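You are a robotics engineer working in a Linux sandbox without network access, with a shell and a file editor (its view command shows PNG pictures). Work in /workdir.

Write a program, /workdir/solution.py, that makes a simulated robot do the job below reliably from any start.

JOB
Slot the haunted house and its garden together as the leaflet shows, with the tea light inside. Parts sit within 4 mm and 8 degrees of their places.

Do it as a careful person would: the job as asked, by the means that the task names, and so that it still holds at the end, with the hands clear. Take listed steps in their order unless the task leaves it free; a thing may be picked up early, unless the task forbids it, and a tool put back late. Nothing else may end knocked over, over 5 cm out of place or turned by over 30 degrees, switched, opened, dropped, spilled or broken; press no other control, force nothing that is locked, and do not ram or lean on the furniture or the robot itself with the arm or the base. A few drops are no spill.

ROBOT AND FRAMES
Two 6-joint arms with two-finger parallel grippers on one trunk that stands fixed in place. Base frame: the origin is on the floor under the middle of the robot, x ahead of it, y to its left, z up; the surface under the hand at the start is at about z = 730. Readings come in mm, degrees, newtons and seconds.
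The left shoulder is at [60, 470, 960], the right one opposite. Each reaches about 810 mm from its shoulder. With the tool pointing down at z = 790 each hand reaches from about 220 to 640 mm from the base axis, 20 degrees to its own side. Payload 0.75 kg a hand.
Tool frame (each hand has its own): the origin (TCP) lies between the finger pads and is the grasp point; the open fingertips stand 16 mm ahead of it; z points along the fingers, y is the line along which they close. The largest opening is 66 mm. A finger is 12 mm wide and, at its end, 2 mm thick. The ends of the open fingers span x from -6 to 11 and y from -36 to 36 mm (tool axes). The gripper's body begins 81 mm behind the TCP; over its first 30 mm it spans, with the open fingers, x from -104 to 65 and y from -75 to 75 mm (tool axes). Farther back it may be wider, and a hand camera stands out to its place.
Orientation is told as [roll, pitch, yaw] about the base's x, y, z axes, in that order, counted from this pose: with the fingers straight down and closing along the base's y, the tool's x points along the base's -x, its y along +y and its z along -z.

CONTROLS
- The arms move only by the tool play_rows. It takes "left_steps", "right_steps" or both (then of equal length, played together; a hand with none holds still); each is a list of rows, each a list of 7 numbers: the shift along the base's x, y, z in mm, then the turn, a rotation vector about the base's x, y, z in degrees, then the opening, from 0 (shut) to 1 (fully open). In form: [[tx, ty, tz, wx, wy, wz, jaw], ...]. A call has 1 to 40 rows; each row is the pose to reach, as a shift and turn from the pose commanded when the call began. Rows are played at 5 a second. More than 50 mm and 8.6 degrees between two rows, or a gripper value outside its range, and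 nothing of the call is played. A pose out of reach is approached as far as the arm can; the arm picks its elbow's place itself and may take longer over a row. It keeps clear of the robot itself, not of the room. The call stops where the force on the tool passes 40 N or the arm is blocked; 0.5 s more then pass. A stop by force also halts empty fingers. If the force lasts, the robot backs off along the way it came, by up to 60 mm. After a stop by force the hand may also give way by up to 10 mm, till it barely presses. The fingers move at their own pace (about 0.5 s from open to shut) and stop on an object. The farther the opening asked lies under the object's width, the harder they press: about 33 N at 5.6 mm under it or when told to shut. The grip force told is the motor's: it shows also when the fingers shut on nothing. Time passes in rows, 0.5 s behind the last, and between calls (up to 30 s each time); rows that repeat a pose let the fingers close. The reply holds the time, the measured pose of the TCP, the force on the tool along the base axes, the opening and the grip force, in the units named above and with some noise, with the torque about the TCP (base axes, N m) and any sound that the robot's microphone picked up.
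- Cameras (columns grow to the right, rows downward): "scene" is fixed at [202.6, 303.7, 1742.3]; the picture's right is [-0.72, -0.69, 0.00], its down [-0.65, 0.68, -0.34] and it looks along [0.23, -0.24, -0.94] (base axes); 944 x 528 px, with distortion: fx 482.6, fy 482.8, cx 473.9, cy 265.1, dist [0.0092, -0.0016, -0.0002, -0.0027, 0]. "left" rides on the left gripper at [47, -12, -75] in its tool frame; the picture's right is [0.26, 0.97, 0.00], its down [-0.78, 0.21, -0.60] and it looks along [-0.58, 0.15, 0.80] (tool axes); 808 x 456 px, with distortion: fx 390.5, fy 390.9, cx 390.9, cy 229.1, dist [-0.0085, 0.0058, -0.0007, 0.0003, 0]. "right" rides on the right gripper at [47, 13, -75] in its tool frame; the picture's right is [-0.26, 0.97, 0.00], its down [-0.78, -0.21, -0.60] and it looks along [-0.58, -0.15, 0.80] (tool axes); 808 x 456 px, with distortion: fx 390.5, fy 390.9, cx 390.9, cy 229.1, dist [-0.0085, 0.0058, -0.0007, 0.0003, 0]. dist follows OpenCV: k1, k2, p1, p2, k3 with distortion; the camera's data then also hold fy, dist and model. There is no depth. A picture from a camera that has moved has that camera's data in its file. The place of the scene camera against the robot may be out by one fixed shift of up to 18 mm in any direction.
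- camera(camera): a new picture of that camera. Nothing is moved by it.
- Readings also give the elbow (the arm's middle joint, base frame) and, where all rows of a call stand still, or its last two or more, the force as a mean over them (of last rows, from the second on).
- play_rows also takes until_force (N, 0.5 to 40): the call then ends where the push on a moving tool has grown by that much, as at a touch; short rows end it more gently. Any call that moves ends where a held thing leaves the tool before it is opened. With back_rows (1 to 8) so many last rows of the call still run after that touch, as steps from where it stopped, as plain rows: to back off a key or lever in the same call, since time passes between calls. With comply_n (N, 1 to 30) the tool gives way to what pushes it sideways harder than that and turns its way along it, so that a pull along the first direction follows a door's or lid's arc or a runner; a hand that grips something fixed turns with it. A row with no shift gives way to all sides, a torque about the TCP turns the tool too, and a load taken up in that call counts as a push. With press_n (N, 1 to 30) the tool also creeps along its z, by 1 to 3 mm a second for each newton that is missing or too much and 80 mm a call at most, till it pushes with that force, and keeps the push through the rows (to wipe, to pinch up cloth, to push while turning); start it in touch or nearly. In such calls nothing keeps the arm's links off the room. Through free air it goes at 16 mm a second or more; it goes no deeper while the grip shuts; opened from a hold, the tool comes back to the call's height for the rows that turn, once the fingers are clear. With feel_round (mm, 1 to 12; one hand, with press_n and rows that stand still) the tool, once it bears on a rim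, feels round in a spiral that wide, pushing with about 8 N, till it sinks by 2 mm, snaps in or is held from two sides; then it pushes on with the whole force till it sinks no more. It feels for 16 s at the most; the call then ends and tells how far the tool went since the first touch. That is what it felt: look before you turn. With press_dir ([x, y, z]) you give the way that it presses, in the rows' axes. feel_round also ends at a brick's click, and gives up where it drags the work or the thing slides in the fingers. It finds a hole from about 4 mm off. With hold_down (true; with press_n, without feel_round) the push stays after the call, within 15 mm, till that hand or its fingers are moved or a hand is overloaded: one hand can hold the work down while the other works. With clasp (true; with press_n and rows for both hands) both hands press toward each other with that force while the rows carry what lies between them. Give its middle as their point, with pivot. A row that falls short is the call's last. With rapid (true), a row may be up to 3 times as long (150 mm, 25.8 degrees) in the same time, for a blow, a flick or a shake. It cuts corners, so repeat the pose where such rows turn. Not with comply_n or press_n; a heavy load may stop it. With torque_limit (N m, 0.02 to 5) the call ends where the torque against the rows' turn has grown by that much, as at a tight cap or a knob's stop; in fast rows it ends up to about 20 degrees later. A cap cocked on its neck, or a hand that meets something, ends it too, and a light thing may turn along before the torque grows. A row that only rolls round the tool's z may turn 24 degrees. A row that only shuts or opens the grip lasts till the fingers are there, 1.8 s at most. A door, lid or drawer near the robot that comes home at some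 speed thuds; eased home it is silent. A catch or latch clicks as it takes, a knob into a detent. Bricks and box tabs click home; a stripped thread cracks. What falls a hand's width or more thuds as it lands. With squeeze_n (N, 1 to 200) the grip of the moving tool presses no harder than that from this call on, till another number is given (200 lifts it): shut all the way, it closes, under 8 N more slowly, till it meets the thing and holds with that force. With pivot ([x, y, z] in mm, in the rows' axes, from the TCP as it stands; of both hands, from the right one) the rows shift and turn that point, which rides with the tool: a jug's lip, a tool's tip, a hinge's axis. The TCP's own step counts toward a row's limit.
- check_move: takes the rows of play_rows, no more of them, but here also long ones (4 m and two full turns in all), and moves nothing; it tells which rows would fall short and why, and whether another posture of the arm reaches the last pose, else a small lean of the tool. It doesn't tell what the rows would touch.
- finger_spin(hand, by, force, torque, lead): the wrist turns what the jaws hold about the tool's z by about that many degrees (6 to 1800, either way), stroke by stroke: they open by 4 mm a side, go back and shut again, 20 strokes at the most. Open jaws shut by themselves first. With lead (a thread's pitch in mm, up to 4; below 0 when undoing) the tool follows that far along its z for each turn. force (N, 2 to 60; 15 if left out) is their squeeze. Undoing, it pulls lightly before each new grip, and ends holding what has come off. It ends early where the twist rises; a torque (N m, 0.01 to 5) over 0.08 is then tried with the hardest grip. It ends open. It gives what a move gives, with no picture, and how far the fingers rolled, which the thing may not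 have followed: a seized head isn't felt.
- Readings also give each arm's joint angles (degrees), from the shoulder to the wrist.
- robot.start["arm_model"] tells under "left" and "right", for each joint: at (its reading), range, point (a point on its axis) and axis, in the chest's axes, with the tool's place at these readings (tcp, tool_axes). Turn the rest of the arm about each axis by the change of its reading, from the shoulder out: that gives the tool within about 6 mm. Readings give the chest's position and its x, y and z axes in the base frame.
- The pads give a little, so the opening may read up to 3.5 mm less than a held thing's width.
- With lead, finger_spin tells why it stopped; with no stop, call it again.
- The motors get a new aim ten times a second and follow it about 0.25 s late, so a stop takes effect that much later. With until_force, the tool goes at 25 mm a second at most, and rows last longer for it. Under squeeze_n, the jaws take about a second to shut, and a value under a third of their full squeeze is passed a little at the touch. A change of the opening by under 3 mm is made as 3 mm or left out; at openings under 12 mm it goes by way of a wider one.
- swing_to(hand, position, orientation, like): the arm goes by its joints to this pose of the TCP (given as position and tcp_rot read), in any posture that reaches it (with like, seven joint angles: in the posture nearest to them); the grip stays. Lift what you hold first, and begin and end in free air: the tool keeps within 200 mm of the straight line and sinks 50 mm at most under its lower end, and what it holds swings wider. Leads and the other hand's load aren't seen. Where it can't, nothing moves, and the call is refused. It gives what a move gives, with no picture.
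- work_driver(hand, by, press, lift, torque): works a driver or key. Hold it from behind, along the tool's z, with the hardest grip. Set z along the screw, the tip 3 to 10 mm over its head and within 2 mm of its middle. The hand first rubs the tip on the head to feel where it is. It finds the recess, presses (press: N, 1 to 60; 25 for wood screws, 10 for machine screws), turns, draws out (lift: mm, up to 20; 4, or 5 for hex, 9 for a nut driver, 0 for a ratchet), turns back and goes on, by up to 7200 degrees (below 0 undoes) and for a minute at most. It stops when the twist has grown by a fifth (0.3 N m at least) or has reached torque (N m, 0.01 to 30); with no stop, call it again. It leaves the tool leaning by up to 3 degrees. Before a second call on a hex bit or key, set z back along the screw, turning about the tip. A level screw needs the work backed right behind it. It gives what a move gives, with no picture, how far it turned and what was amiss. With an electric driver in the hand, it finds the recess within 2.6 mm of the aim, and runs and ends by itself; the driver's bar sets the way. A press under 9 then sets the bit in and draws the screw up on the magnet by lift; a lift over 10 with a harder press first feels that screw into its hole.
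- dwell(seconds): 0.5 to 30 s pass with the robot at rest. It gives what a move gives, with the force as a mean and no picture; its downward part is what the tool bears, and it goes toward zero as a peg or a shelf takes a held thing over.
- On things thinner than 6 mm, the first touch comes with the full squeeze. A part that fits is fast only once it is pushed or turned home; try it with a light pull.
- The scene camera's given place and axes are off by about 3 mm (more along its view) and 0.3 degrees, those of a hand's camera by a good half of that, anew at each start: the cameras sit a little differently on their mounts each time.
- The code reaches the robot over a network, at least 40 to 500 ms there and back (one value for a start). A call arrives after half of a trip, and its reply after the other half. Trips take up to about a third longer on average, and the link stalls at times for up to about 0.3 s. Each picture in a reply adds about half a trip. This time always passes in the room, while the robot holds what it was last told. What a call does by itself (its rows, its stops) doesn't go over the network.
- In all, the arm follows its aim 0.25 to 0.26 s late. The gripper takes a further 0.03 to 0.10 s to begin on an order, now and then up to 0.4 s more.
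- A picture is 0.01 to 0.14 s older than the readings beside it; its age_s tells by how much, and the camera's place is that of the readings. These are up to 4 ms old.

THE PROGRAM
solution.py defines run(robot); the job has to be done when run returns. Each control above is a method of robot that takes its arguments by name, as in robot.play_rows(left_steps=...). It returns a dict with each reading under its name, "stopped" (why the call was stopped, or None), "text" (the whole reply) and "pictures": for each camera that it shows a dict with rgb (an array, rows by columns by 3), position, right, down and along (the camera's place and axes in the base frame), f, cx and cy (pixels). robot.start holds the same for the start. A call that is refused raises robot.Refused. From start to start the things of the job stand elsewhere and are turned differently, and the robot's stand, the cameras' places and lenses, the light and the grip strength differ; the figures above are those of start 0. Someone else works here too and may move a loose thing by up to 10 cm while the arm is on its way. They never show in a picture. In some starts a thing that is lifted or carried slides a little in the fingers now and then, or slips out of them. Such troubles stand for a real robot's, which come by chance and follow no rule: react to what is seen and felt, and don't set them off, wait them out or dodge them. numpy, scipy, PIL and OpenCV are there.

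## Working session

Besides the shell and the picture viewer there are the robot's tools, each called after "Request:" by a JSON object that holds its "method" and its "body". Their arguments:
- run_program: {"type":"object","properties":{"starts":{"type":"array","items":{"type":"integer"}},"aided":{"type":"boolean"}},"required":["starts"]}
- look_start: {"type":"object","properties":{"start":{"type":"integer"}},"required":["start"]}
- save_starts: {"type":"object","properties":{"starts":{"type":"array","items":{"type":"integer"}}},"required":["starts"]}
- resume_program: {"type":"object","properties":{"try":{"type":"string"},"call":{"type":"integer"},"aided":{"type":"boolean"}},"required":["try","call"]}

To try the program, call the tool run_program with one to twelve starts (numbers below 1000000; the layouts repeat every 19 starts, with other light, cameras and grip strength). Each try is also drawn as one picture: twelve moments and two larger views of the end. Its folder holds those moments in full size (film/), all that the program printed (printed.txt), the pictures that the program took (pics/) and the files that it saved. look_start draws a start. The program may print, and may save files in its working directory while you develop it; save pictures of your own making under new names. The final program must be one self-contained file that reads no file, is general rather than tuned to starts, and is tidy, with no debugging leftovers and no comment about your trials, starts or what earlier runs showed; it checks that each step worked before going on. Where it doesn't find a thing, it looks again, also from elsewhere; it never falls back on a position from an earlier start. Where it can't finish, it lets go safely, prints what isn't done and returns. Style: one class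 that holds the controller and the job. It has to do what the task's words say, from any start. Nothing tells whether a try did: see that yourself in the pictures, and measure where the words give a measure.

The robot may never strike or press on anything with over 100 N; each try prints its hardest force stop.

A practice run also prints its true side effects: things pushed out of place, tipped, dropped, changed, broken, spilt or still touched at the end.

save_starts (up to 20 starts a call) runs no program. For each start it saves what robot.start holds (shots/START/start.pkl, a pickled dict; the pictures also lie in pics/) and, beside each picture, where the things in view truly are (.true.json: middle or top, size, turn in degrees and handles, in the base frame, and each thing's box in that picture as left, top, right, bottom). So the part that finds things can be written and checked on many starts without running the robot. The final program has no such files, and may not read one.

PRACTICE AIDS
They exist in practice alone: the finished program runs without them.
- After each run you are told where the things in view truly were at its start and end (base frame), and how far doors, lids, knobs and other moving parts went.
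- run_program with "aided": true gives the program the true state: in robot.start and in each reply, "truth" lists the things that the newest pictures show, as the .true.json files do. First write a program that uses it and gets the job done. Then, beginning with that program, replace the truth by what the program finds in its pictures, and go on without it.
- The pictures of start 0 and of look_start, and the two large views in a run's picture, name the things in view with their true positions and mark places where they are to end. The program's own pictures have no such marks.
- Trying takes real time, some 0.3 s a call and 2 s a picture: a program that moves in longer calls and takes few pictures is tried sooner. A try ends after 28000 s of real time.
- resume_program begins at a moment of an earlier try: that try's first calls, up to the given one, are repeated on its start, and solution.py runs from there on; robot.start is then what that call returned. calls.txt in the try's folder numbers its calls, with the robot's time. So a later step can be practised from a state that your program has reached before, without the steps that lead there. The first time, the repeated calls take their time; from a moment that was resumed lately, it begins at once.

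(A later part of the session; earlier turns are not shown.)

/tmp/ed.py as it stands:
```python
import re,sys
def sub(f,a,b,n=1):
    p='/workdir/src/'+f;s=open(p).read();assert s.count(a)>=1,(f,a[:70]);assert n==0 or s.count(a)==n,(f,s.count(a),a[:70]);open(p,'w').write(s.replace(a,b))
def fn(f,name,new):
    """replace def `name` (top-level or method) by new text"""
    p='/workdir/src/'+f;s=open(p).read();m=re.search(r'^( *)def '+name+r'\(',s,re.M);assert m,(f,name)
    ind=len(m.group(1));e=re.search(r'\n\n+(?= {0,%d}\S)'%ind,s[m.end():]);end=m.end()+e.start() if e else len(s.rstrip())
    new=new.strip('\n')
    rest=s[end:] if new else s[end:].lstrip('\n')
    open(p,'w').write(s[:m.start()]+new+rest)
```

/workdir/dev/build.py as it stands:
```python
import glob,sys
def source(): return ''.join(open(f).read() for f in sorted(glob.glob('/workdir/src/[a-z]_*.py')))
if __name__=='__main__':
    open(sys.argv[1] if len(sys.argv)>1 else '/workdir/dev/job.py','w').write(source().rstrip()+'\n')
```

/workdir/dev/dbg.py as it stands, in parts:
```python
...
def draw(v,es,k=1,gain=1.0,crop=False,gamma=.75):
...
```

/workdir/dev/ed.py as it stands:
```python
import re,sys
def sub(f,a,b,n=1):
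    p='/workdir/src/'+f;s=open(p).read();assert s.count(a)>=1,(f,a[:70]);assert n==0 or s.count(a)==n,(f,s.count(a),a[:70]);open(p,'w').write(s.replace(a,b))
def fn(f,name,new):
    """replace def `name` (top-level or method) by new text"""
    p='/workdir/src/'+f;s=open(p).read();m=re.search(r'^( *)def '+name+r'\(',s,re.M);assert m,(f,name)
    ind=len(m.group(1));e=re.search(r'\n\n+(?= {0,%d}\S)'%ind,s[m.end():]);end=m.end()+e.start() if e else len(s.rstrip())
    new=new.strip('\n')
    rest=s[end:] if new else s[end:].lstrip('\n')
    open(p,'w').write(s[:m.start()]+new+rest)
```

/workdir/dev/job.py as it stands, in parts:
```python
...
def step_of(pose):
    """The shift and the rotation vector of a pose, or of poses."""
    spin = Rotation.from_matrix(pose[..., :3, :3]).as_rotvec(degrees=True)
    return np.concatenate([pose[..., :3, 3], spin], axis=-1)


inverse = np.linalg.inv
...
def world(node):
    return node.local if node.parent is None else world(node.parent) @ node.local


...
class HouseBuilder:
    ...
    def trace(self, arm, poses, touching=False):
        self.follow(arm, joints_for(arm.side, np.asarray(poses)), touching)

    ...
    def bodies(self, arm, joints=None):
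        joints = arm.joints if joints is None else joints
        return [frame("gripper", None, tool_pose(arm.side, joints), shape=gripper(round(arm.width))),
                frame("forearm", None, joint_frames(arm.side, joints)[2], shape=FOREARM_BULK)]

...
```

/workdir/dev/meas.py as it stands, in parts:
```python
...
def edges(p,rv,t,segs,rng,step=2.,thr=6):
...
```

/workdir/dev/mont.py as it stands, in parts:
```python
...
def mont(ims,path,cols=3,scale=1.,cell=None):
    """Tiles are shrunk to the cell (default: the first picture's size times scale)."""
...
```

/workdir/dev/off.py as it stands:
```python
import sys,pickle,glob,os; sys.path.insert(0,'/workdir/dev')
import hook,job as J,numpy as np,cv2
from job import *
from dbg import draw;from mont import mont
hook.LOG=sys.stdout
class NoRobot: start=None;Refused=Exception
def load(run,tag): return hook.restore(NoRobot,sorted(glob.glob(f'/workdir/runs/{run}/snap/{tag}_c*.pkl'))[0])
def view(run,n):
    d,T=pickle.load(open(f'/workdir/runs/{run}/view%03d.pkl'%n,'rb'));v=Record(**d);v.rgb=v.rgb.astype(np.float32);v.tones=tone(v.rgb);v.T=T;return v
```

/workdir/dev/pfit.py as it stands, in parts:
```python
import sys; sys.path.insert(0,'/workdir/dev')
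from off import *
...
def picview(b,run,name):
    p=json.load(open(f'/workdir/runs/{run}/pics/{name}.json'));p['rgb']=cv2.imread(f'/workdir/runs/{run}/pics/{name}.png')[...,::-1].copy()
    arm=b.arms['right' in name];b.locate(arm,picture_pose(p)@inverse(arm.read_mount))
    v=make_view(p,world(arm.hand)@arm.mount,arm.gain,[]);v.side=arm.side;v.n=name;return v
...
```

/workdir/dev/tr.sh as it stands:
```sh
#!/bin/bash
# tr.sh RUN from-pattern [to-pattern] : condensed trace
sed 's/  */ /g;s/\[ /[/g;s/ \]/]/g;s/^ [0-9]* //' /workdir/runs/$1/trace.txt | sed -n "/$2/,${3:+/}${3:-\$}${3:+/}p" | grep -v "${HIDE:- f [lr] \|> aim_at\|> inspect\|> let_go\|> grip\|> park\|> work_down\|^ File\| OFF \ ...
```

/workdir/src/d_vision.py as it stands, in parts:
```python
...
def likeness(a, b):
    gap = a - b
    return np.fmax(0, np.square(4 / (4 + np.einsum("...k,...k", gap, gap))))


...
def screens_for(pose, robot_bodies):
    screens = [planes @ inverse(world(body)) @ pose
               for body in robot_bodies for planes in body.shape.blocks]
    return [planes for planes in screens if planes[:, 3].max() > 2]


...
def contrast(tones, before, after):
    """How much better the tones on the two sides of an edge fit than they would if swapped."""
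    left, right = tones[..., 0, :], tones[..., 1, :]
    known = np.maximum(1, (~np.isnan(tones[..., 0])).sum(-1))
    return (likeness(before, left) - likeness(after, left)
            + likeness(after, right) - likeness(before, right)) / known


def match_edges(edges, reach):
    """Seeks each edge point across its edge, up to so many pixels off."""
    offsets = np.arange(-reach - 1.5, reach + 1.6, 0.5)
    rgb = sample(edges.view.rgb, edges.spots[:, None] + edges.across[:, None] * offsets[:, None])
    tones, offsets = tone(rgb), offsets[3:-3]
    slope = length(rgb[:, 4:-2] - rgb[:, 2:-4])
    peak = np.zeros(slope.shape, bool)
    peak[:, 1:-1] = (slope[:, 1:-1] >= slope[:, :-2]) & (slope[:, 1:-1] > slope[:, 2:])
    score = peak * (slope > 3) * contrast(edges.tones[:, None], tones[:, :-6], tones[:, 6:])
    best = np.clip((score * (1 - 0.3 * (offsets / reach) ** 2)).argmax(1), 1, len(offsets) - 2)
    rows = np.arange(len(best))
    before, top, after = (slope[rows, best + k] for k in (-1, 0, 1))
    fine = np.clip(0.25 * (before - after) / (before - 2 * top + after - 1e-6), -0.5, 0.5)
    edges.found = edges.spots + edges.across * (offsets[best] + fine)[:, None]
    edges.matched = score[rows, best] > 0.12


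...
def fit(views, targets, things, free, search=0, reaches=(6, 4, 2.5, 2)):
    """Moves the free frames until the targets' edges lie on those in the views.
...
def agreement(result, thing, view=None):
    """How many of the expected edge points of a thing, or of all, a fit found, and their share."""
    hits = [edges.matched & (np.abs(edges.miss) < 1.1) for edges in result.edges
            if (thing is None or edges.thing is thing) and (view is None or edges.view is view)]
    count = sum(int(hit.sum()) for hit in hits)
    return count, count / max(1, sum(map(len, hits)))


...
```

```bash
cd /workdir && python3 - <<'E'
import sys;sys.path.insert(0,'/workdir/dev')
from ed import *
sub('d_vision.py','''    score = peak * (slope > 3) * contrast(edges.tones[:, None], tones[:, :-6], tones[:, 6:])
''','''    sides, own = (tones[:, :-6], tones[:, 6:]), np.nanmean(edges.tones, axis=1, keepdims=True)
    faint = (slope > 6) & (np.minimum(*(likeness(own, side) for side in sides)) > 0.6)
    score = peak * (slope > 3) * np.maximum(contrast(edges.tones[:, None], *sides),
                                            faint * (0.12 + slope / 600))
''')
E
python3 dev/build.py; cd dev; cat > t1.py <<'E'
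from pfit import *
ims=[]
for run in('023_start44','023_start43'):
  b=load(run,'r07');t=[t for t in b.things if t.name=='tower'][0]
  names=sorted(os.path.basename(p)[:-4] for p in glob.glob(f'/workdir/runs/{run}/pics/*_right.png'))
  names=names[-8:] if '44' in run else [n for n in names if 395<int(n[:3])<450][:8]
  for n in names:
    v=picview(b,run,n);v.screens=screens_for(world(v),b.bodies(b.arms[1]));l=t.local
    r=fit([v],[t],b.things,[(t,t.play)],24);p=t.local;t.local=l
    print(n,agreement(r,t),step_of(inverse(l)@p).round(1));ims.append(draw(v,r.edges,1))
mont(ims[:6]+ims[8:14],'/workdir/pics/g.png',3,.6)
E
python3 t1.py
```

```text
373_right (74, 0.7708333333333334) [ 0.5  0.7  0.1 -0.1  0.   1.6]
380_right (190, 0.852017937219731) [ 0.6  0.1  0.1 -0.2  0.3  0. ]
383_right (90, 0.7692307692307693) [ 1.2  0.6  0.1 -0.1 -0.3  1.1]
391_right (187, 0.8697674418604651) [ 0.3  0.  -0.1 -0.3  0.5 -0.1]
393_right (130, 0.7182320441988951) [ 1.1  0.8 -0.3 -0.1  0.3  2.1]
396_right (68, 0.723404255319149) [ 1.7  0.4  0.3 -0.2 -0.3  1. ]
403_right (159, 0.6824034334763949) [ 1.3  0.  -0.3 -0.1 -0.  -0. ]
406_right (73, 0.7604166666666666) [ 1.   0.4 -0.  -0.1  0.   1.2]
396_right (216, 0.782608695652174) [ 0.2  0.1 -0.2  0.   0.1  0.1]
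400_right (84, 0.8076923076923077) [ 2.3 -0.3 -0.  -0.1 -0.3  1.2]
407_right (159, 0.75) [ 2.2 -0.9  0.7 -0.2 -0.1  0.7]
410_right (82, 0.7884615384615384) [ 2.5 -1.   0.2 -0.3 -0.1 -1. ]
418_right (240, 0.8856088560885609) [ 1.7 -1.5  0.4  0.  -0.2 -0.8]
421_right (80, 0.8) [ 2.7 -0.4 -0.  -0.1 -0.2  0.7]
428_right (196, 0.9032258064516129) [ 1.7 -0.9  1.4 -0.4  0.5 -0.8]
430_right (201, 0.8933333333333333) [ 1.7 -1.   0.5 -0.1  0.2 -0.6]
```

```bash
cd /workdir && sed -n 56,212p src/c_shapes.py; sed -n 271,301p src/c_shapes.py
```

```text
    count = max(1, round(length(b - a) / pitch))
    return a + np.outer((np.arange(count) + 0.5) / count, b - a)


def face_points(corners, pitch):
    """Points along the rim of a face and over its inside."""
    normal, along = normal_of(corners), unit(corners[1] - corners[0])
    plane = from_axes(along, np.cross(normal, along), normal, corners[0])
    flat = carry(inverse(plane), corners)[:, :2].astype(np.float32)
    grid = itertools.product(*(np.arange(a, b, pitch) for a, b in zip(flat.min(0), flat.max(0))))
    inside = [(u, v, 0) for u, v in grid if cv2.pointPolygonTest(flat, (u, v), True) > pitch / 2]
    rim = [spaced(a, b, pitch) for a, b in sides_of(corners)]
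    return np.vstack([corners, *rim, carry(plane, np.reshape(inside, (-1, 3)))])


def thinned(points, pitch):
    return points[np.unique(np.round(points / pitch), axis=0, return_index=True)[1]]


def hull_planes(corners):
    return np.unique(ConvexHull(corners).equations.round(5), axis=0)


def extent(points):
    middle = (points.min(0) + points.max(0)) / 2
    return dict(middle=middle, radius=length(points - middle).max())


def bunched(cloud, padding):
    """Points in compact bunches of equal size, so that far ones can be passed over."""
    depth = max(0, int(np.log2(len(cloud) / 20)))
    size = -(-len(cloud) // 2 ** depth)
    bunches = np.resize(np.c_[cloud, padding + 0 * cloud[:, 0]], (1, size * 2 ** depth, 4))
    for _ in range(depth):
        longest = np.ptp(bunches[..., :3], axis=1).argmax(1)
        order = bunches[np.arange(len(bunches)), :, longest].argsort(1)
        bunches = np.take_along_axis(bunches, order[..., None], 1).reshape(2 * len(bunches), -1, 4)
    points, paddings = bunches[..., :3], bunches[..., 3]
    centres = points.mean(1)
    return dict(cloud=cloud, bunches=points, paddings=paddings, centres=centres,
                reaches=(length(points - centres[:, None]) + paddings).max(1))


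def shape(faces, prints=(), blocks=(), sheet=None):
    """The model of a thing: its edges with the colours on both sides, and its bulk.

    A print is (corners, colour, colour around it). Blocks are the convex pieces
    that hide what lies behind them; a card has a sheet in their stead.
    """
    def beside(a, b, corners, colour):
        normal = normal_of(corners)
        return np.r_[normal, colour, np.abs((corners - a) @ np.cross(normal, unit(b - a))).max()]

    lines = [(a, b, beside(a, b, corners, colour), beside(a, b, corners, ground))
             for corners, colour, ground in prints for a, b in sides_of(corners)]
    rims = {tuple(np.r_[a, b].round(2)): beside(a, b, corners, colour)
            for corners, colour in faces for a, b in sides_of(corners)}
    for ends, left in rims.items():
        back = ends[3:] + ends[:3]
        if back not in rims or ends < back:
            right = rims.get(back, np.r_[left[:3], ANY, 99])
            lines.append((np.array(ends[:3]), np.array(ends[3:]), left, right))
    rows = np.array([np.r_[point, unit(b - a), left, right]
                     for a, b, left, right in lines for point in spaced(a, b, 2.5)])
    both = rows[:, 6:].reshape(-1, 2, 7)
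    cloud = thinned(np.vstack([face_points(corners, 8.0) for corners, _ in faces]), 3.0)
    return Record(points=rows[:, :3], along=rows[:, 3:6], normals=both[..., :3],
                  colours=both[..., 3:6], breadths=both[..., 6], sheet=sheet,
                  blocks=[hull_planes(block) for block in blocks],
                  **extent(rows[:, :3]), **bunched(cloud, 1.5))


def corners_of(faces):
    return np.vstack([corners for corners, _ in faces])


def on_sheet(sheet, u, v):
    """How far points of a card's plane lie inside its outline; below zero outside."""
    place = np.nan_to_num([v, u]) * 2 + 250
    within = np.clip(place, 0, 499)
    return sheet[tuple(within.astype(int))] - np.abs(place - within).max(0) / 2


def card(half, colour, prints=(), holes=()):
    """A card printed alike on both faces: x across, y through, z up from its seat."""
    outline, upright = mirrored(half), turn(X, 90)
    filled = np.zeros((500, 500), np.uint8)
    for value, polygon in [(1, outline)] + [(0, hole) for hole in holes]:
        cv2.fillPoly(filled, [np.round(np.array(polygon) * 2 + 249.5).astype(int)], value)
    inside, outside = (cv2.distanceTransform(m, cv2.DIST_L2, 5) for m in (filled, 1 - filled))
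    faces = [(carry(upright, corners), paint)
             for corners, paint in prism(outline, -CARD / 2, CARD / 2, colour, BOARD)]
    marks = [(carry(turn(Z, back) @ upright, level(polygon, CARD / 2)), paint, ground)
             for polygon, paint, ground in prints for back in (0, 180)]
    return Record(**vars(shape(faces, marks, sheet=(inside - outside) / 2)), colour=colour)


def pair(polygon, colour, ground):
    return [(polygon, colour, ground), (flipped(polygon), colour, ground)]


def tab(half_width, middle=0.0):
    right = [(half_width - 1.5, -TAB), (half_width, 1.5 - TAB), (half_width, 0)]
    return [(middle + u, v) for u, v in (flipped(right) + right if middle else right)]


def gable_wall(opening, frame_around, windows):
    half = tab(9, 24) + [(54, 0), (54, 46), (45.8, 46), (43.8, 44), (43.8, 30), (40.2, 30),
                         (40.2, 70), (0, 115)]
    prints = [(oval(0, 82, 9.6, 9.6), YELLOW, ANY), (opening, ANY, INK),
              (frame_around, INK, PURPLE)]
    return card(half, PURPLE, prints + windows, [opening])


def slit(depth):
    return [(0, depth), (1.8, depth), (1.8, 2), (3.8, 0)]


def cards():
    picket = [(8.6, 24), (0, 33)]
    gaps = [mark for u in (8.6, 25.8) for v, half in ((2.4, 2.3), (12.35, 3.35))
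            for mark in pair(rectangle(u, v, 2.2, half), INK, WHITE)]
    boughs = [(19.5, 0), (10.5, 10.3), (9.7, 38), (26, 44.5), (38, 61), (20, 54), (30.5, 72),
              (31.5, 91), (13, 66), (14.7, 86), (8, 102)]
    grin = [(0, 6.4), (7.2, 7.4), (13.2, 14.3), (7, 11.9), (5, 13.8), (2.7, 11.3)]
    return {
        "door wall": gable_wall(mirrored([(10, 0), (10, 26), (0, 36)]),
                                mirrored([(12.4, 0), (12.4, 27), (0, 39.3)]),
                                pair(rectangle(24, 50, 7, 9), YELLOW, ANY)),
        "window wall": gable_wall(rectangle(0, 34, 13, 13), rectangle(0, 34, 15.5, 15.5), []),
        "side wall": card([(30.2, 0), (32.2, 2), (32.2, 30), (35.8, 30), (35.8, 2), (37.8, 0),
                           (47, 0), (47, 63)], PURPLE,
                          pair(rectangle(14, 36, 7.2, 10.3), YELLOW, ANY)),
        "bat": card(tab(5.5) + [(8.5, 0), (6, 10), (14, 14), (21, 11), (28.7, 15.8), (24, 30),
                              (7, 22), (5, 33), (0, 28)], VIOLET),
        "black tree": card(tab(14) + boughs + [(u, 102 - v) for u, v in slit(54)[::-1]], BLACK),
        "brown tree": card(slit(48) + boughs, BROWN),
        "gravestone": card(tab(10) + [(16, 0)] + arc(0, 27, 16, 16, 0, 90, 7), GREY,
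                           [(rectangle(0, v, half, 0.7), INK, GREY)
                            for v, half in ((11.3, 10), (15.7, 8), (20.1, 10))]),
        "pumpkin": card(tab(7) + arc(0, 15, 23, 18.4, -54, 82, 11) + [(2.5, 41)], ORANGE,
                        pair([(2.7, 19), (12, 19), (7.5, 25.8)], INK, ORANGE)
                        + [(mirrored(grin), INK, ORANGE)]),
        "ghost": card(tab(12.5) + [(19, 0), (15, 25), (22, 34.3), (14, 35.3)]
                      + arc(0, 44, 14, 14, 0, 90, 7), WHITE,
                      pair(oval(5, 46.2, 2.35, 3.45, 10), INK, WHITE)
                      + [(oval(0, 36.3, 2.9, 4, 10), INK, WHITE)]),
        "fence": card(tab(25) + [(43, 0)] + [(u + step, v) for step in (34.4, 17.2, 0)
                                             for u, v in picket], WHITE, gaps),
    }


def slab(half_u, half_v, colour, rim_colour, prints=()):
    faces = prism(rectangle(0, 0, half_u, half_v), -SLAB, 0, colour, rim_colour)
    return shape(faces, prints, [corners_of(faces)])


def box(low, high):
    return np.array(list(itertools.product(*zip(low, high))), float)


def bulk(blocks, pitches):
    """The model of a piece of the robot: convex blocks, and padded points all over them."""
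    clouds = [thinned(np.vstack([face_points(block[corners], pitch)
                                 for corners in ConvexHull(block).simplices]), pitch)
              for block, pitch in zip(blocks, pitches)]
    cloud = np.vstack(clouds)
    padding = np.repeat(0.25 * np.array(pitches), [len(points) for points in clouds])
    return Record(blocks=[hull_planes(block) for block in blocks], sheet=None,
                  **extent(cloud), **bunched(cloud, padding))


@functools.cache
def gripper(opening):
    sections = [(16, -4, 9, 2), (0, -8, 12, 8), (-22, -18, 19, 17), (-36, -25, 25, 22),
                (-50, -30, 28, 24), (-78, -25, 22, 26)]
    finger = np.array([(x, opening / 2 + y, z) for z, low, high, thick in sections
                       for x in (low, high) for y in (0, thick)])
    fingers = [piece * (1, sign, 1) for piece in (finger[:8], finger[4:]) for sign in (1, -1)]
    rail, camera = box((-25, -76, -102), (21, 76, -78)), box((35, -24, -96), (65, 24, -70))
    bracket = [box((-126, -23, -150), (-80, 23, -100)), box((-80, -16, -150), (-30, 16, -115))]
    wrist = [box((-32, -26, -150), (32, 26, -100)), box((-32, -36, -232), (32, 36, -150))]
    return bulk([*fingers, rail, camera, *bracket, *wrist], (3, 3, 4, 4, 5, 8, 10, 12, 12, 16))


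FOREARM_BULK = bulk([box((-38, -42, -40), (38, 42, FOREARM))], (25,))
```

```bash
cd /workdir && for r in 39 40 42 43 44 49 53 56; do echo "== $r"; python3 - <<E
import re,numpy as np
t='';last=None;out=[]
for l in open('runs/023_start$r/trace.txt'):
    m=re.search(r'TASK \d+ (.*) cpu',l)
    if m:t=m.group(1)
    if '> seat' in l: last=None
    m=re.search(r' grip (left|right) \[(.*)\]',l)
    if m:
        g=np.array(m.group(2).split(),float);d=g if last is None else g-last
        if np.abs(d[:3]).max()>2.3 or np.abs(d[3:]).max()>2.5: out.append(f"{t}{'' if last is None else '+'} {d.round(1).tolist()}")
        last=g
print('\n'.join(out))
E
done; W=200 dev/tr.sh 023_start44 "TASK 3" "TASK 4" | grep -v " at " | head -30
```

```text
== 39
window wall+ [-1.2, 0.3, 3.4, -0.8, -1.2, -0.1]
window wall+ [1.4, -0.4, -3.5, 0.0, -0.1, -0.0]
side wall [-2.9, 0.2, -2.8, -0.0, 0.1, -0.2]
cap [-0.4, 1.1, 3.2, -0.6, 1.8, 0.0]
== 40
tea light [0.9, 0.7, -2.6, 0.2, 0.1, 0.0]
window wall [1.3, 0.1, -2.8, -0.0, -0.6, -0.0]
door wall+ [0.3, -0.1, -0.0, -0.8, -2.5, 0.7]
roof [3.1, 0.7, -3.1, 0.8, 0.0, 0.0]
tower [3.5, 1.4, -0.2, -0.6, -7.4, -0.7]
black tree [0.6, 0.7, -4.4, -0.1, 0.1, -0.2]
gravestone [0.4, 0.6, -2.3, 0.2, 0.4, -0.2]
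== 42
tea light [-3.2, -0.4, -3.6, -0.1, -0.5, 0.1]
roof [-0.9, -0.6, 5.9, 0.0, 2.1, -0.1]
tower [0.5, 0.7, -0.3, -0.3, 2.6, -0.2]
black tree [0.8, 0.6, -2.4, 0.0, 0.0, 0.2]
brown tree [1.0, 0.7, -1.1, 0.1, -3.9, -0.0]
gravestone [1.3, 0.6, 0.7, 0.2, 3.0, 0.2]
pumpkin [1.0, 0.6, 4.5, -0.2, -3.4, 0.2]
fence [-0.2, -0.5, -2.8, -0.2, -0.3, -0.0]
fence [0.8, -1.4, 2.7, 1.9, -1.9, -0.5]
== 43
door wall [-5.6, 0.4, 5.9, 0.2, 1.3, 0.1]
== 44
door wall [-2.8, 0.9, -1.1, -0.2, -0.1, -0.1]
side wall [-2.4, -0.8, 0.5, 0.3, 0.1, 0.1]
roof [-1.6, 0.7, 4.2, 0.1, 0.3, 0.1]
== 49
cap [-0.8, 1.8, 1.7, -1.9, 3.6, -1.0]
black tree [1.3, 0.7, -5.1, 0.1, 0.7, 0.3]
brown tree [-0.6, 0.8, -0.6, 0.1, -3.1, 0.3]
brown tree [-1.3, 1.3, -0.1, 0.3, -2.9, 0.2]
== 53
roof [-3.6, -0.2, 12.2, -0.3, 2.2, -0.2]
cap [-1.2, 1.3, 3.7, -1.3, 3.3, 0.6]
cap [0.7, -1.2, -3.0, 0.8, -1.7, -0.6]
gravestone [1.9, 1.0, -3.8, 0.4, -0.0, 0.1]
== 56
window wall [0.6, 0.0, -2.4, 0.0, 0.2, 0.2]
cap [3.0, 0.2, -1.0, -0.5, -0.4, -0.2]
black tree [2.0, 0.7, -3.6, 0.1, -0.6, 0.2]
black tree [-0.4, 0.8, -2.6, 0.0, -0.2, 0.2]
c156 TASK 3 side wall cpu 76
c156 > set_part side wall
c156 > keep_track side wall
c159 M37 ok [56] 537/0.89 | side wall 196/0.96 [1.1 1. 0.5 0.6 0. 0.1] | rack 65/0.79 [-0. 1.6 1.4 0. 0.1 0.2]
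c159 > advance side wall side wall
c159 PLAN side wall left handover 13.5 tcp [43. 0. 44.] lean 45
c162 M38 ok [57] 243/0.83 | side wall 93/0.81 [-1.4 -0.3 -1.4 -0.1 0.1 0.2] | rack 62/1.00 [0.8 -2.4 -1.5 -0.1 0. -0.1]
c164 > lift left rack
c166 M39 ok [58] 134/0.86 | rack 59/1.00 [-0.5 0.1 -0.4 -0. 0.1 0.2]
c166 > hand_over left
c167 > find_in_hand left
c169 M40 ok [59] 201/0.83 | side wall 201/0.83 [0.5 -0.8 1.6 0.2 0.1 -0.1]
c172 M41 ok [60] 83/0.76 | side wall 83/0.76 [0.7 0.4 0.9 0.2 0. -0.]
c177 > advance side wall side wall
c177 PLAN side wall right straight 1.1 
c177 > seat right side wall
c177 NOPATH left [48. 7. 99. -6. 34. 144.] [26. -11. 106. -0. 85. 26.] [('side wall', array([6.8, 25.])), ('gripper', array([7.3, 25.]))]
c177 NOPATH right [57. 34. 53. -2. 58. -47.] [49. 48. 47. -6. 77. 37.] [('window wall', array([25. , 2.4])), ('door wall', array([25. , 2.9])), ('gripper', array([6.3, 25.]))]
c177 ! seat the right arm finds no free way
c177 > recover side wall
c182 > find_in_hand right
c185 M42 ok [61] 251/0.95 | side wall 251/0.95 [-2.2 0.7 -0.8 0.1 -0. 0.3]
c185 > keep_track base
c187 M43 ok [62] 1401/0.90 | base 892/0.97 [0.4 -0.1 0.4 0.2 0.1 0.]
c187 > advance side wall side wall
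c187 PLAN side wall right straight 1.4 
c187 > seat right side wall
c192 M44 ok [63, 64] 1626/0.88 | side wall 68/0.83 206/0.95 [2.3 -1.1 -0.1 -0.3 0.1 -0.1] | base 222/0.93 643/0.93 [-0.6 0.4 0.1 -0.3 -0.1 -0.1]
c198 M45 ok [65, 66] 1458/0.90 | side wall 60/0.73 181/0.92 [-0.3 -0.1 0. -0.2 0.2 -0.1] | base 229/0.87 584/0.95 [-0. 0. 0. -0.1 0. 0.]
c202 M46 ok [67, 68] 1215/0.89 | side wall 54/0.83 167/0.87 [-0.2 -0. 0.4 -0. -0. 0.] | base 162/0.84 558/0.99 [0.1 -0. -0.1 0.1 0.1 0.]
```

```bash
cd /workdir && H='> aim_at\|> inspect\|> let_go\|> park\| OFF\| at '; HIDE="$H" W=190 dev/tr.sh 023_start53 "TASK 5" "TASK 6" | sed -n '1,52p' | grep -v "f . [234] miss"; HIDE="$H" W=190 dev/tr.sh 023_start43 "TASK 2" "TASK 3" | sed -n '5,22p'
```

```text
c194 TASK 5 roof cpu 73
c194 > set_part roof
c194 > keep_track roof
c196 f l 20 miss [0. 0.4 0.7] [-0.06 -0.22 0.14 -0.01 -0.11 -0.31] q [24 17 104 8 76 69] F [0.4, -0.5, 1.6] w 66.0
c197 M49 ok [67] 251/1.00 | roof 251/1.00 [-0.8 1.9 0.3 0.2 0.1 0.]
c197 > advance roof roof
c197 PLAN roof left straight 0.2 tcp [0. 4. 85.] lean 0
c197 > grip left roof
c199 f l 15 miss [0.9 -0.5 1.5] [0.1 -0.22 -0.1 -0.16 0.02 0.46] q [23 11 118 1 61 6] F [2.9, -2.2, -1.2] w 36.0
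c200 M50 BAD [68] 0/0.00 | roof 0/0.00 [0. 0. 0. -0. -0. -0.]
c200 ! grip the roof isn't where it was
c200 > recover roof
c205 > keep_track roof
c207 f l 12 miss [1.4 -0.2 1.7] [0.04 0.1 -0.47 -0.24 0.55 0.04] q [39 8 120 -13 68 18] F [0.3, -0.4, 1.7] w 66.0
c208 M51 BAD [69] 12/0.05 | roof 12/0.05 [0. 0. 0. -0. -0. -0.]
c209 f l 9 miss [-0.1 0.6 -0.9] [-0.15 0.16 0.04 0.07 -0. -0.22] q [19 10 113 8 75 0] F [-2.5, 0.9, -0.1] w 66.0
c210 M52 BAD [70] 30/0.12 | roof 30/0.12 [0. 0. 0. -0. -0. -0.]
c210 > seek roof
c211 f l 9 miss [1. -1.6 0.4] [0.15 0.11 -0.22 0.07 -0.13 -0.24] q [30 -13 124 -4 77 -6] F [3.2, -1.0, -0.5] w 66.0
c212 R roof [71] 0.97 [376.1 281.7 738.9 0. 0. 71.7]
c213 f l 9 miss [-0.9 0.7 0.3] [-0.12 -0.22 0.27 0.14 -0.07 0.33] q [24 13 109 6 68 -33] F [-2.8, 1.4, 0.7] w 66.0
c214 M53 ok [72] 262/0.95 | roof 262/0.95 [0.1 -0.1 0.5 -0.1 0.1 -0.]
c214 > advance roof roof
c214 PLAN roof left straight 0.2 tcp [0. 4. 85.] lean 0
c214 > grip left roof
c216 f l 10 miss [0.2 0.3 -0.7] [-0.08 0.11 -0.01 0.04 -0.03 -0.08] q [29 20 105 2 65 10] F [-2.5, 2.1, 0.9] w 36.0
c217 M54 ok [73] 149/0.94 | roof 149/0.94 [0.3 0.1 0.7 0.1 -0. -0.1]
c218 f l 11 miss [-1.4 0.4 -1.] [0.12 0.13 0.07 -0.14 0.17 -0.07] q [30 23 106 2 61 10] F [-0.2, -0.4, 1.8] w 36.0
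c219 > lift left
c220 f l 22 miss [-0. -0. -0.] [-0.01 0.07 -0.09 0.02 0.13 -0.16] q [30 20 104 2 66 10] F [0.4, -0.1, -2.7] w 19.5
c220 > seat left roof
c222 f l 34 miss [-1.1 0.7 -0.9] [0.03 -0.02 0.19 0.01 0.17 0.09] q [47 45 47 -8 81 -132] F [0.6, 1.3, 1.1] w 19.2
c223 f r 9 miss [-0.2 -0.2 -1.2] [0.11 -0.06 0.17 0.32 -0.38 -0.21] q [37 32 108 132 50 17] F [4.1, 2.7, -3.1] w 66.0
c225 M55 ok [74, 75] 964/0.93 | roof 101/0.91 172/0.89 [-0.3 -1.6 -12.6 -2.2 0.4 0.2] | base 256/0.99 274/1.00 [0.7 -0.1 -1.1 -0.1 -0.2 -0.1]
c225 grip left [-3.64 -0.18 12.18 -0.33 2.22 -0.22]
c226 > work_down left
c227 f l 11 miss [0.8 0.5 -2.2] [-0.14 0.05 0.32 0.15 -0.43 -0.13] q [46 48 44 -6 83 -134] F [2.7, -1.3, 6.1] w 19.2
c228 f l 11 miss [2. 0.5 2.1] [-0.1 0.03 -0.43 -0.2 0.14 -0.02] q [46 48 44 -6 82 -133] F [4.0, -3.3, 7.6] w 19.2
c230 M56 ok [76, 77] 932/0.91 | roof 101/0.87 152/0.85 [0.2 0.6 0.1 0.3 -0.1 -0.1] | base 254/0.99 282/0.98 [0.2 0.3 -0.1 -0. 0.1 -0.]
c230 grip left [-3.72 -0.21 12.12 -0.24 1.88 -0.12]
c233 f l 8 miss [-0. -1.3 -0.5] [0.06 0.21 -0.3 0.09 0. -0.19] q [46 49 39 -6 86 -134] F [-5.3, 6.1, -2.1] w 36.2
c234 M57 ok [78] 600/0.89 | roof 177/0.83 [1.3 -0.1 1.3 0. -0.1 0.4] | base 281/0.98 [-1.5 0.2 1.3 0.1 0.2 0.1]
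c234 TASK 6 bat cpu 77
c207 M32 ok [87] 614/0.90 | door wall 300/0.96 [1.5 -0.1 2.5 2.9 0.6 0.1] | rack 151/0.97 [2.5 -2.1 0.4 -1.5 1. -0.]
c207 > advance door wall door wall
c207 PLAN door wall left straight 1.4 tcp [7. 0. 99.] lean 25
c207 > grip left door wall
c209 f l 17 miss [0.3 0.4 -1.4] [-0.1 0.13 0.07 0.2 -0.14 -0.27] q [18 47 56 25 71 102] F [-0.4, 0.4, 1.2] w 19.2
c210 M33 ok [88] 450/0.89 | door wall 157/0.79 [-0.9 1.9 -1.1 -0.1 0.1 -0.1] | rack 89/0.94 [-1.2 0. -1.5 -0.6 0.3 -0.3]
c211 f l 11 miss [1.1 -1.9 2.4] [0.15 -0.02 -0.4 -0.01 0.01 0.11] q [20 49 56 26 67 102] F [-1.3, 0.8, 1.9] w 19.2
c212 > lift left rack
c213 f l 22 miss [-0.8 -0.4 -2.7] [0.06 0.18 0.15 0.01 -0.1 -0.16] q [20 48 54 25 70 103] F [1.1, 0.1, -2.7] w 2.4
c214 M34 ok [89] 233/0.94 | rack 74/0.91 [-0.2 0.2 2.7 0.3 0. 0.1]
c214 > seat left door wall
c215 f r 14 miss [0.7 -1.1 -1.6] [-0.25 0.17 0.15 0. -0.16 -0.39] q [25 -11 106 0 85 25] F [3.5, 1.1, 0.1] w 65.9
c216 f l 22 miss [-1.8 -0.7 0.5] [0.08 -0.26 0.49 0.48 -0.38 -0.45] q [50 42 65 15 51 146] F [0.7, 0.1, 2.1] w 2.4
c217 f r 12 miss [-1.5 0.7 1.] [0.26 -0.17 0.01 -0.21 0.09 0.47] q [52 5 117 11 33 9] F [1.4, 1.2, 2.0] w 65.9
c219 M35 ok [90, 91] 1848/0.94 | door wall 93/0.89 318/0.87 [0.4 0. -7.6 -0.2 1.3 -0.] | base 279/0.91 814/0.97 [0.8 -1.1 -0.9 -0. -0.4 -0.1]
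c219 grip left [-5.55 0.4 5.87 0.21 1.32 0.13]
c219 > nest left
c220 f l 33 miss [0.4 -0. 0.6] [-0.05 -0.07 0.06 0.12 -0.11 -0.48] q [51 44 63 14 52 147] F [4.7, -7.1, -2.0] w 2.4
```

```bash
cd /workdir && cat src/a_geom.py | sed -n 1,121p | grep -v '^$' | cut -c1-130; cat dev/ed.py
```

```text
"""Slots a card haunted house and its garden together, as its leaflet shows.
Lengths are in mm and angles in degrees. Every thing, hand and camera is a
frame in one tree. Edge models of the things are fitted to the pictures of the
hand cameras, which places the things and calibrates the arms. One hand sets a
part while the other watches; a part that no single arm can both fetch and set
changes hands on its way.
"""
import functools
import itertools
from types import SimpleNamespace as Record
import cv2
import numpy as np
from scipy.optimize import least_squares
from scipy.spatial import ConvexHull
from scipy.spatial.transform import Rotation
# ------------------------------------------------------------------ geometry
X, Y, Z = np.eye(3)
def length(vectors):
    return np.linalg.norm(vectors, axis=-1)
def unit(vectors):
    return np.asarray(vectors, float) / length(vectors)[..., None]
def shift(offset):
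    """The pose, or poses, for a shift."""
    pose = np.tile(np.eye(4), np.shape(offset)[:-1] + (1, 1))
    pose[..., :3, 3] = offset
    return pose
def turn(axis, degrees):
    """The pose, or poses, for a turn about a unit axis."""
    x, y, z = axis
    cross = np.array([[0, -z, y, 0], [z, 0, -x, 0], [-y, x, 0, 0], [0, 0, 0, 0]])
    angle = np.radians(degrees)[..., None, None]
    return np.eye(4) + np.sin(angle) * cross + (1 - np.cos(angle)) * (cross @ cross)
def moved(step):
    """The pose for a shift and a rotation vector."""
    pose = shift(step[:3])
    pose[:3, :3] = cv2.Rodrigues(np.radians(np.asarray(step[3:], float)))[0]
    return pose
def step_of(pose):
    """The shift and the rotation vector of a pose, or of poses."""
    spin = Rotation.from_matrix(pose[..., :3, :3]).as_rotvec(degrees=True)
    return np.concatenate([pose[..., :3, 3], spin], axis=-1)
inverse = np.linalg.inv
def carry(pose, points):
    """Points of a frame, or of frames, in the parent frame."""
    turned = np.asarray(points, float) @ np.swapaxes(pose[..., :3, :3], -1, -2)
    return turned + (pose[:3, 3] if pose.ndim == 2 else pose[..., None, :3, 3])
def from_axes(x, y, z, origin=(0, 0, 0)):
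    left, _, right = np.linalg.svd(np.array([x, y, z], float).T)
    pose = shift(origin)
    pose[:3, :3] = left @ right
    return pose
def about(point, pose):
    """The same turn, made about a point."""
    return shift(point) @ pose @ shift(-np.asarray(point, float))
def between(start, end, shares):
    """Poses on the straight way from one pose to another."""
    step = step_of(inverse(start) @ end)
    return np.array([start @ moved(step * share) for share in shares])
def grid(*axes):
    return np.stack(np.meshgrid(*axes, indexing="ij"), axis=-1).reshape(-1, len(axes))
def heading(vectors):
    return np.degrees(np.arctan2(vectors[..., 1], vectors[..., 0]))
def angle_between(a, b):
    return np.degrees(np.arccos(np.clip((unit(a) * unit(b)).sum(-1), -1, 1)))
def frame(name, parent=None, local=np.eye(4), **details):
    return Record(identity=object(), name=name, parent=parent, local=local, **details)
def world(node):
    return node.local if node.parent is None else world(node.parent) @ node.local
def root_of(node):
    return node if node.parent is None else root_of(node.parent)
def rides_on(node, other):
    return node is not None and (node is other or rides_on(node.parent, other))
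def attach(node, parent):
    """Hangs a frame under another one, or under none, without moving it."""
    pose = world(node)
    node.parent = parent
    node.local = pose if parent is None else inverse(world(parent)) @ pose
import re,sys
def sub(f,a,b,n=1):
    p='/workdir/src/'+f;s=open(p).read();assert s.count(a)>=1,(f,a[:70]);assert n==0 or s.count(a)==n,(f,s.count(a),a[:70]);open(p,'w').write(s.replace(a,b))
def fn(f,name,new):
    """replace def `name` (top-level or method) by new text"""
    p='/workdir/src/'+f;s=open(p).read();m=re.search(r'^( *)def '+name+r'\(',s,re.M);assert m,(f,name)
    ind=len(m.group(1));e=re.search(r'\n\n+(?= {0,%d}\S)'%ind,s[m.end():]);end=m.end()+e.start() if e else len(s.rstrip())
    new=new.strip('\n')
    rest=s[end:] if new else s[end:].lstrip('\n')
    open(p,'w').write(s[:m.start()]+new+rest)
```

```bash
cd /workdir; wc -l src/*.py dev/*.py; cat src/a_geom.py src/b_arm.py
```

```text
   121 src/a_geom.py
   101 src/b_arm.py
   301 src/c_shapes.py
   313 src/d_vision.py
   213 src/e_space.py
   504 src/f_job.py
   194 src/g_job.py
   412 src/h_job.py
    11 dev/an1.py
    30 dev/an2.py
     4 dev/build.py
    16 dev/cal0.py
    29 dev/cal1.py
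    38 dev/cardfit.py
    45 dev/carve.py
    76 dev/ctl.py
    12 dev/dbg.py
    14 dev/drive.py
    10 dev/ed.py
   144 dev/eng0.py
    57 dev/exp1.py
    23 dev/fric.py
    36 dev/gfit.py
    33 dev/gov.py
   109 dev/hook.py
  2159 dev/job.py
    41 dev/kin.py
    50 dev/meas.py
     9 dev/mont.py
     9 dev/off.py
     8 dev/ov.py
    32 dev/pfit.py
    49 dev/planoff.py
    13 dev/plot.py
     9 dev/sf2.py
    22 dev/sf3.py
     8 dev/sf4.py
    24 dev/sf5.py
    17 dev/sf6.py
     8 dev/showlog.py
    43 dev/solidfit.py
    11 dev/t1.py
    26 dev/tight.py
    18 dev/util.py
  5402 total
"""Slots a card haunted house and its garden together, as its leaflet shows.

Lengths are in mm and angles in degrees. Every thing, hand and camera is a
frame in one tree. Edge models of the things are fitted to the pictures of the
hand cameras, which places the things and calibrates the arms. One hand sets a
part while the other watches; a part that no single arm can both fetch and set
changes hands on its way.
"""
import functools
import itertools
from types import SimpleNamespace as Record

import cv2
import numpy as np
from scipy.optimize import least_squares
from scipy.spatial import ConvexHull
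from scipy.spatial.transform import Rotation

# ------------------------------------------------------------------ geometry

X, Y, Z = np.eye(3)


def length(vectors):
    return np.linalg.norm(vectors, axis=-1)


def unit(vectors):
    return np.asarray(vectors, float) / length(vectors)[..., None]


def shift(offset):
    """The pose, or poses, for a shift."""
    pose = np.tile(np.eye(4), np.shape(offset)[:-1] + (1, 1))
    pose[..., :3, 3] = offset
    return pose


def turn(axis, degrees):
    """The pose, or poses, for a turn about a unit axis."""
    x, y, z = axis
    cross = np.array([[0, -z, y, 0], [z, 0, -x, 0], [-y, x, 0, 0], [0, 0, 0, 0]])
    angle = np.radians(degrees)[..., None, None]
    return np.eye(4) + np.sin(angle) * cross + (1 - np.cos(angle)) * (cross @ cross)


def moved(step):
    """The pose for a shift and a rotation vector."""
    pose = shift(step[:3])
    pose[:3, :3] = cv2.Rodrigues(np.radians(np.asarray(step[3:], float)))[0]
    return pose


def step_of(pose):
    """The shift and the rotation vector of a pose, or of poses."""
    spin = Rotation.from_matrix(pose[..., :3, :3]).as_rotvec(degrees=True)
    return np.concatenate([pose[..., :3, 3], spin], axis=-1)


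inverse = np.linalg.inv


def carry(pose, points):
    """Points of a frame, or of frames, in the parent frame."""
    turned = np.asarray(points, float) @ np.swapaxes(pose[..., :3, :3], -1, -2)
    return turned + (pose[:3, 3] if pose.ndim == 2 else pose[..., None, :3, 3])


def from_axes(x, y, z, origin=(0, 0, 0)):
    left, _, right = np.linalg.svd(np.array([x, y, z], float).T)
    pose = shift(origin)
    pose[:3, :3] = left @ right
    return pose


def about(point, pose):
    """The same turn, made about a point."""
    return shift(point) @ pose @ shift(-np.asarray(point, float))


def between(start, end, shares):
    """Poses on the straight way from one pose to another."""
    step = step_of(inverse(start) @ end)
    return np.array([start @ moved(step * share) for share in shares])


def grid(*axes):
    return np.stack(np.meshgrid(*axes, indexing="ij"), axis=-1).reshape(-1, len(axes))


def heading(vectors):
    return np.degrees(np.arctan2(vectors[..., 1], vectors[..., 0]))


def angle_between(a, b):
    return np.degrees(np.arccos(np.clip((unit(a) * unit(b)).sum(-1), -1, 1)))


def frame(name, parent=None, local=np.eye(4), **details):
    return Record(identity=object(), name=name, parent=parent, local=local, **details)


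def world(node):
    return node.local if node.parent is None else world(node.parent) @ node.local


def root_of(node):
    return node if node.parent is None else root_of(node.parent)


def rides_on(node, other):
    return node is not None and (node is other or rides_on(node.parent, other))


def attach(node, parent):
    """Hangs a frame under another one, or under none, without moving it."""
    pose = world(node)
    node.parent = parent
    node.local = pose if parent is None else inverse(world(parent)) @ pose


# ---------------------------------------------------------------------- arms

MIRROR = {"left": -1, "right": 1}
TOOL_DOWN = np.diag([-1.0, 1.0, -1.0, 1.0])
UPPER_ARM, FOREARM, WRIST_TO_TOOL = np.array([59.55, 0, 300]), 300.0, 199.8
JOINT_LOW = np.array([-100, -90, 24, -165, 14, -168])
JOINT_HIGH = np.array([120, 66, 165, 165, 118, 168])
# (joint that carries it, kg, place in that joint's frame)
MASSES = [(1, 0.8, (39, 0, 195)), (2, 0.75, (0, 0, 165)), (5, 0.75, (-20, 0, 95))]
SAG, LOAD_STICTION = np.array([[0, 0.15, 0.18, 0.4, 0, 0], [0, 0.1, 0.12, 0, 0, 0]])
STICTION = np.array([0.1, 0.15, 0.15, 0.22, 0.3, 0.2])
FULL_OPENING, FINGERTIP = 66.0, 16.0


def shoulder(side):
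    return np.array([60.0, -470.0 * MIRROR[side], 960.0])


def joint_axes(side):
    roll = MIRROR[side] * Z
    return roll, Y, Y, roll, Y, roll


def joint_frames(side, joints):
    offsets = shoulder(side), 0 * Z, UPPER_ARM, FOREARM * Z, 0 * Z, 0 * Z
    frames, pose = [], np.eye(4)
    for offset, axis, angle in zip(offsets, joint_axes(side), np.moveaxis(joints, -1, 0)):
        pose = pose @ shift(offset) @ turn(axis, angle)
        frames.append(pose)
    return frames


def tool_pose(side, joints):
    return joint_frames(side, joints)[-1] @ shift(WRIST_TO_TOOL * Z)


def joints_for(side, poses):
    """The joint angles for tool poses, elbow up; NaN where out of reach."""
    wrist = poses[..., :3, 3] - WRIST_TO_TOOL * poses[..., :3, 2] - shoulder(side)
    span, upper = length(wrist), length(UPPER_ARM)
    crook = np.degrees(np.arctan2(UPPER_ARM[0], UPPER_ARM[2]))
    with np.errstate(invalid="ignore"):
        bend = np.arccos((span ** 2 - upper ** 2 - FOREARM ** 2) / (2 * upper * FOREARM))
        rise = np.arccos((span ** 2 + upper ** 2 - FOREARM ** 2) / (2 * upper * span))
    waist, elbow = heading(wrist), np.degrees(bend) + crook
    lift = angle_between(wrist, Z) - np.degrees(rise) - crook
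    rest = turn(Y, -lift - elbow) @ turn(Z, -waist) @ poses
    twist, pitch = heading(rest[..., :3, 2]), angle_between(rest[..., :3, 2], Z)
    roll = heading(rest[..., 2, :2] * (-1, 1))
    sign = MIRROR[side]
    return np.stack([sign * waist, lift, elbow, sign * twist, pitch, sign * roll], axis=-1)


def joint_room(joints):
    """How far the joints are from their nearest limit; below zero beyond it."""
    room = np.minimum(joints - JOINT_LOW, JOINT_HIGH - joints).min(-1)
    short_of_forearm = 95 + 1.2 * np.maximum(0, 150 - np.abs(joints[..., 5])) - joints[..., 4]
    return np.nan_to_num(np.minimum(room, short_of_forearm), nan=-99.0)


def strain(joints):
    """A cost for postures near the limits; infinite well beyond them."""
    room = joint_room(joints)
    cost = (np.maximum(0, 24 - room) / 14) ** 2 + (np.maximum(0, 5 - room) / 3) ** 2
    return np.where(room > -4, cost, np.inf)


def gravity_loads(side, joints):
    """The torque of the arm's own weight on each joint, in N m."""
    frames = joint_frames(side, joints)
    loads = np.zeros(np.shape(joints))
    for carrier, mass, place in MASSES:
        centre = frames[carrier][..., :3, :] @ (*place, 1)
        for j, axis in enumerate(joint_axes(side)[:carrier + 1]):
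            lever, hinge = centre - frames[j][..., :3, 3], frames[j][..., :3, :3] @ axis
            moment = lever[..., 0] * hinge[..., 1] - lever[..., 1] * hinge[..., 0]
            loads[..., j] += 0.00981 * mass * moment
    return loads


def joint_errors(side, calibration, joints):
    """How far the links stand from the motors' readings: offsets, and flex under load."""
    return calibration[:6] + calibration[6:12] * gravity_loads(side, joints)


def joint_lag(side, joints, ways):
    """How far the soft joints rest from their command after moving the given ways (-1 to 1)."""
    loads = gravity_loads(side, joints)
    return SAG * loads - ways * (STICTION + LOAD_STICTION * np.abs(loads))


def read_pose(reply, side):
    pose = shift(reply[side + "_position"])
    pose[:3, :3] = Rotation.from_euler("xyz", reply[side + "_tcp_rot"], degrees=True).as_matrix()
    return pose @ TOOL_DOWN


def picture_pose(picture):
    return from_axes(picture["right"], picture["down"], picture["along"], picture["position"])
```

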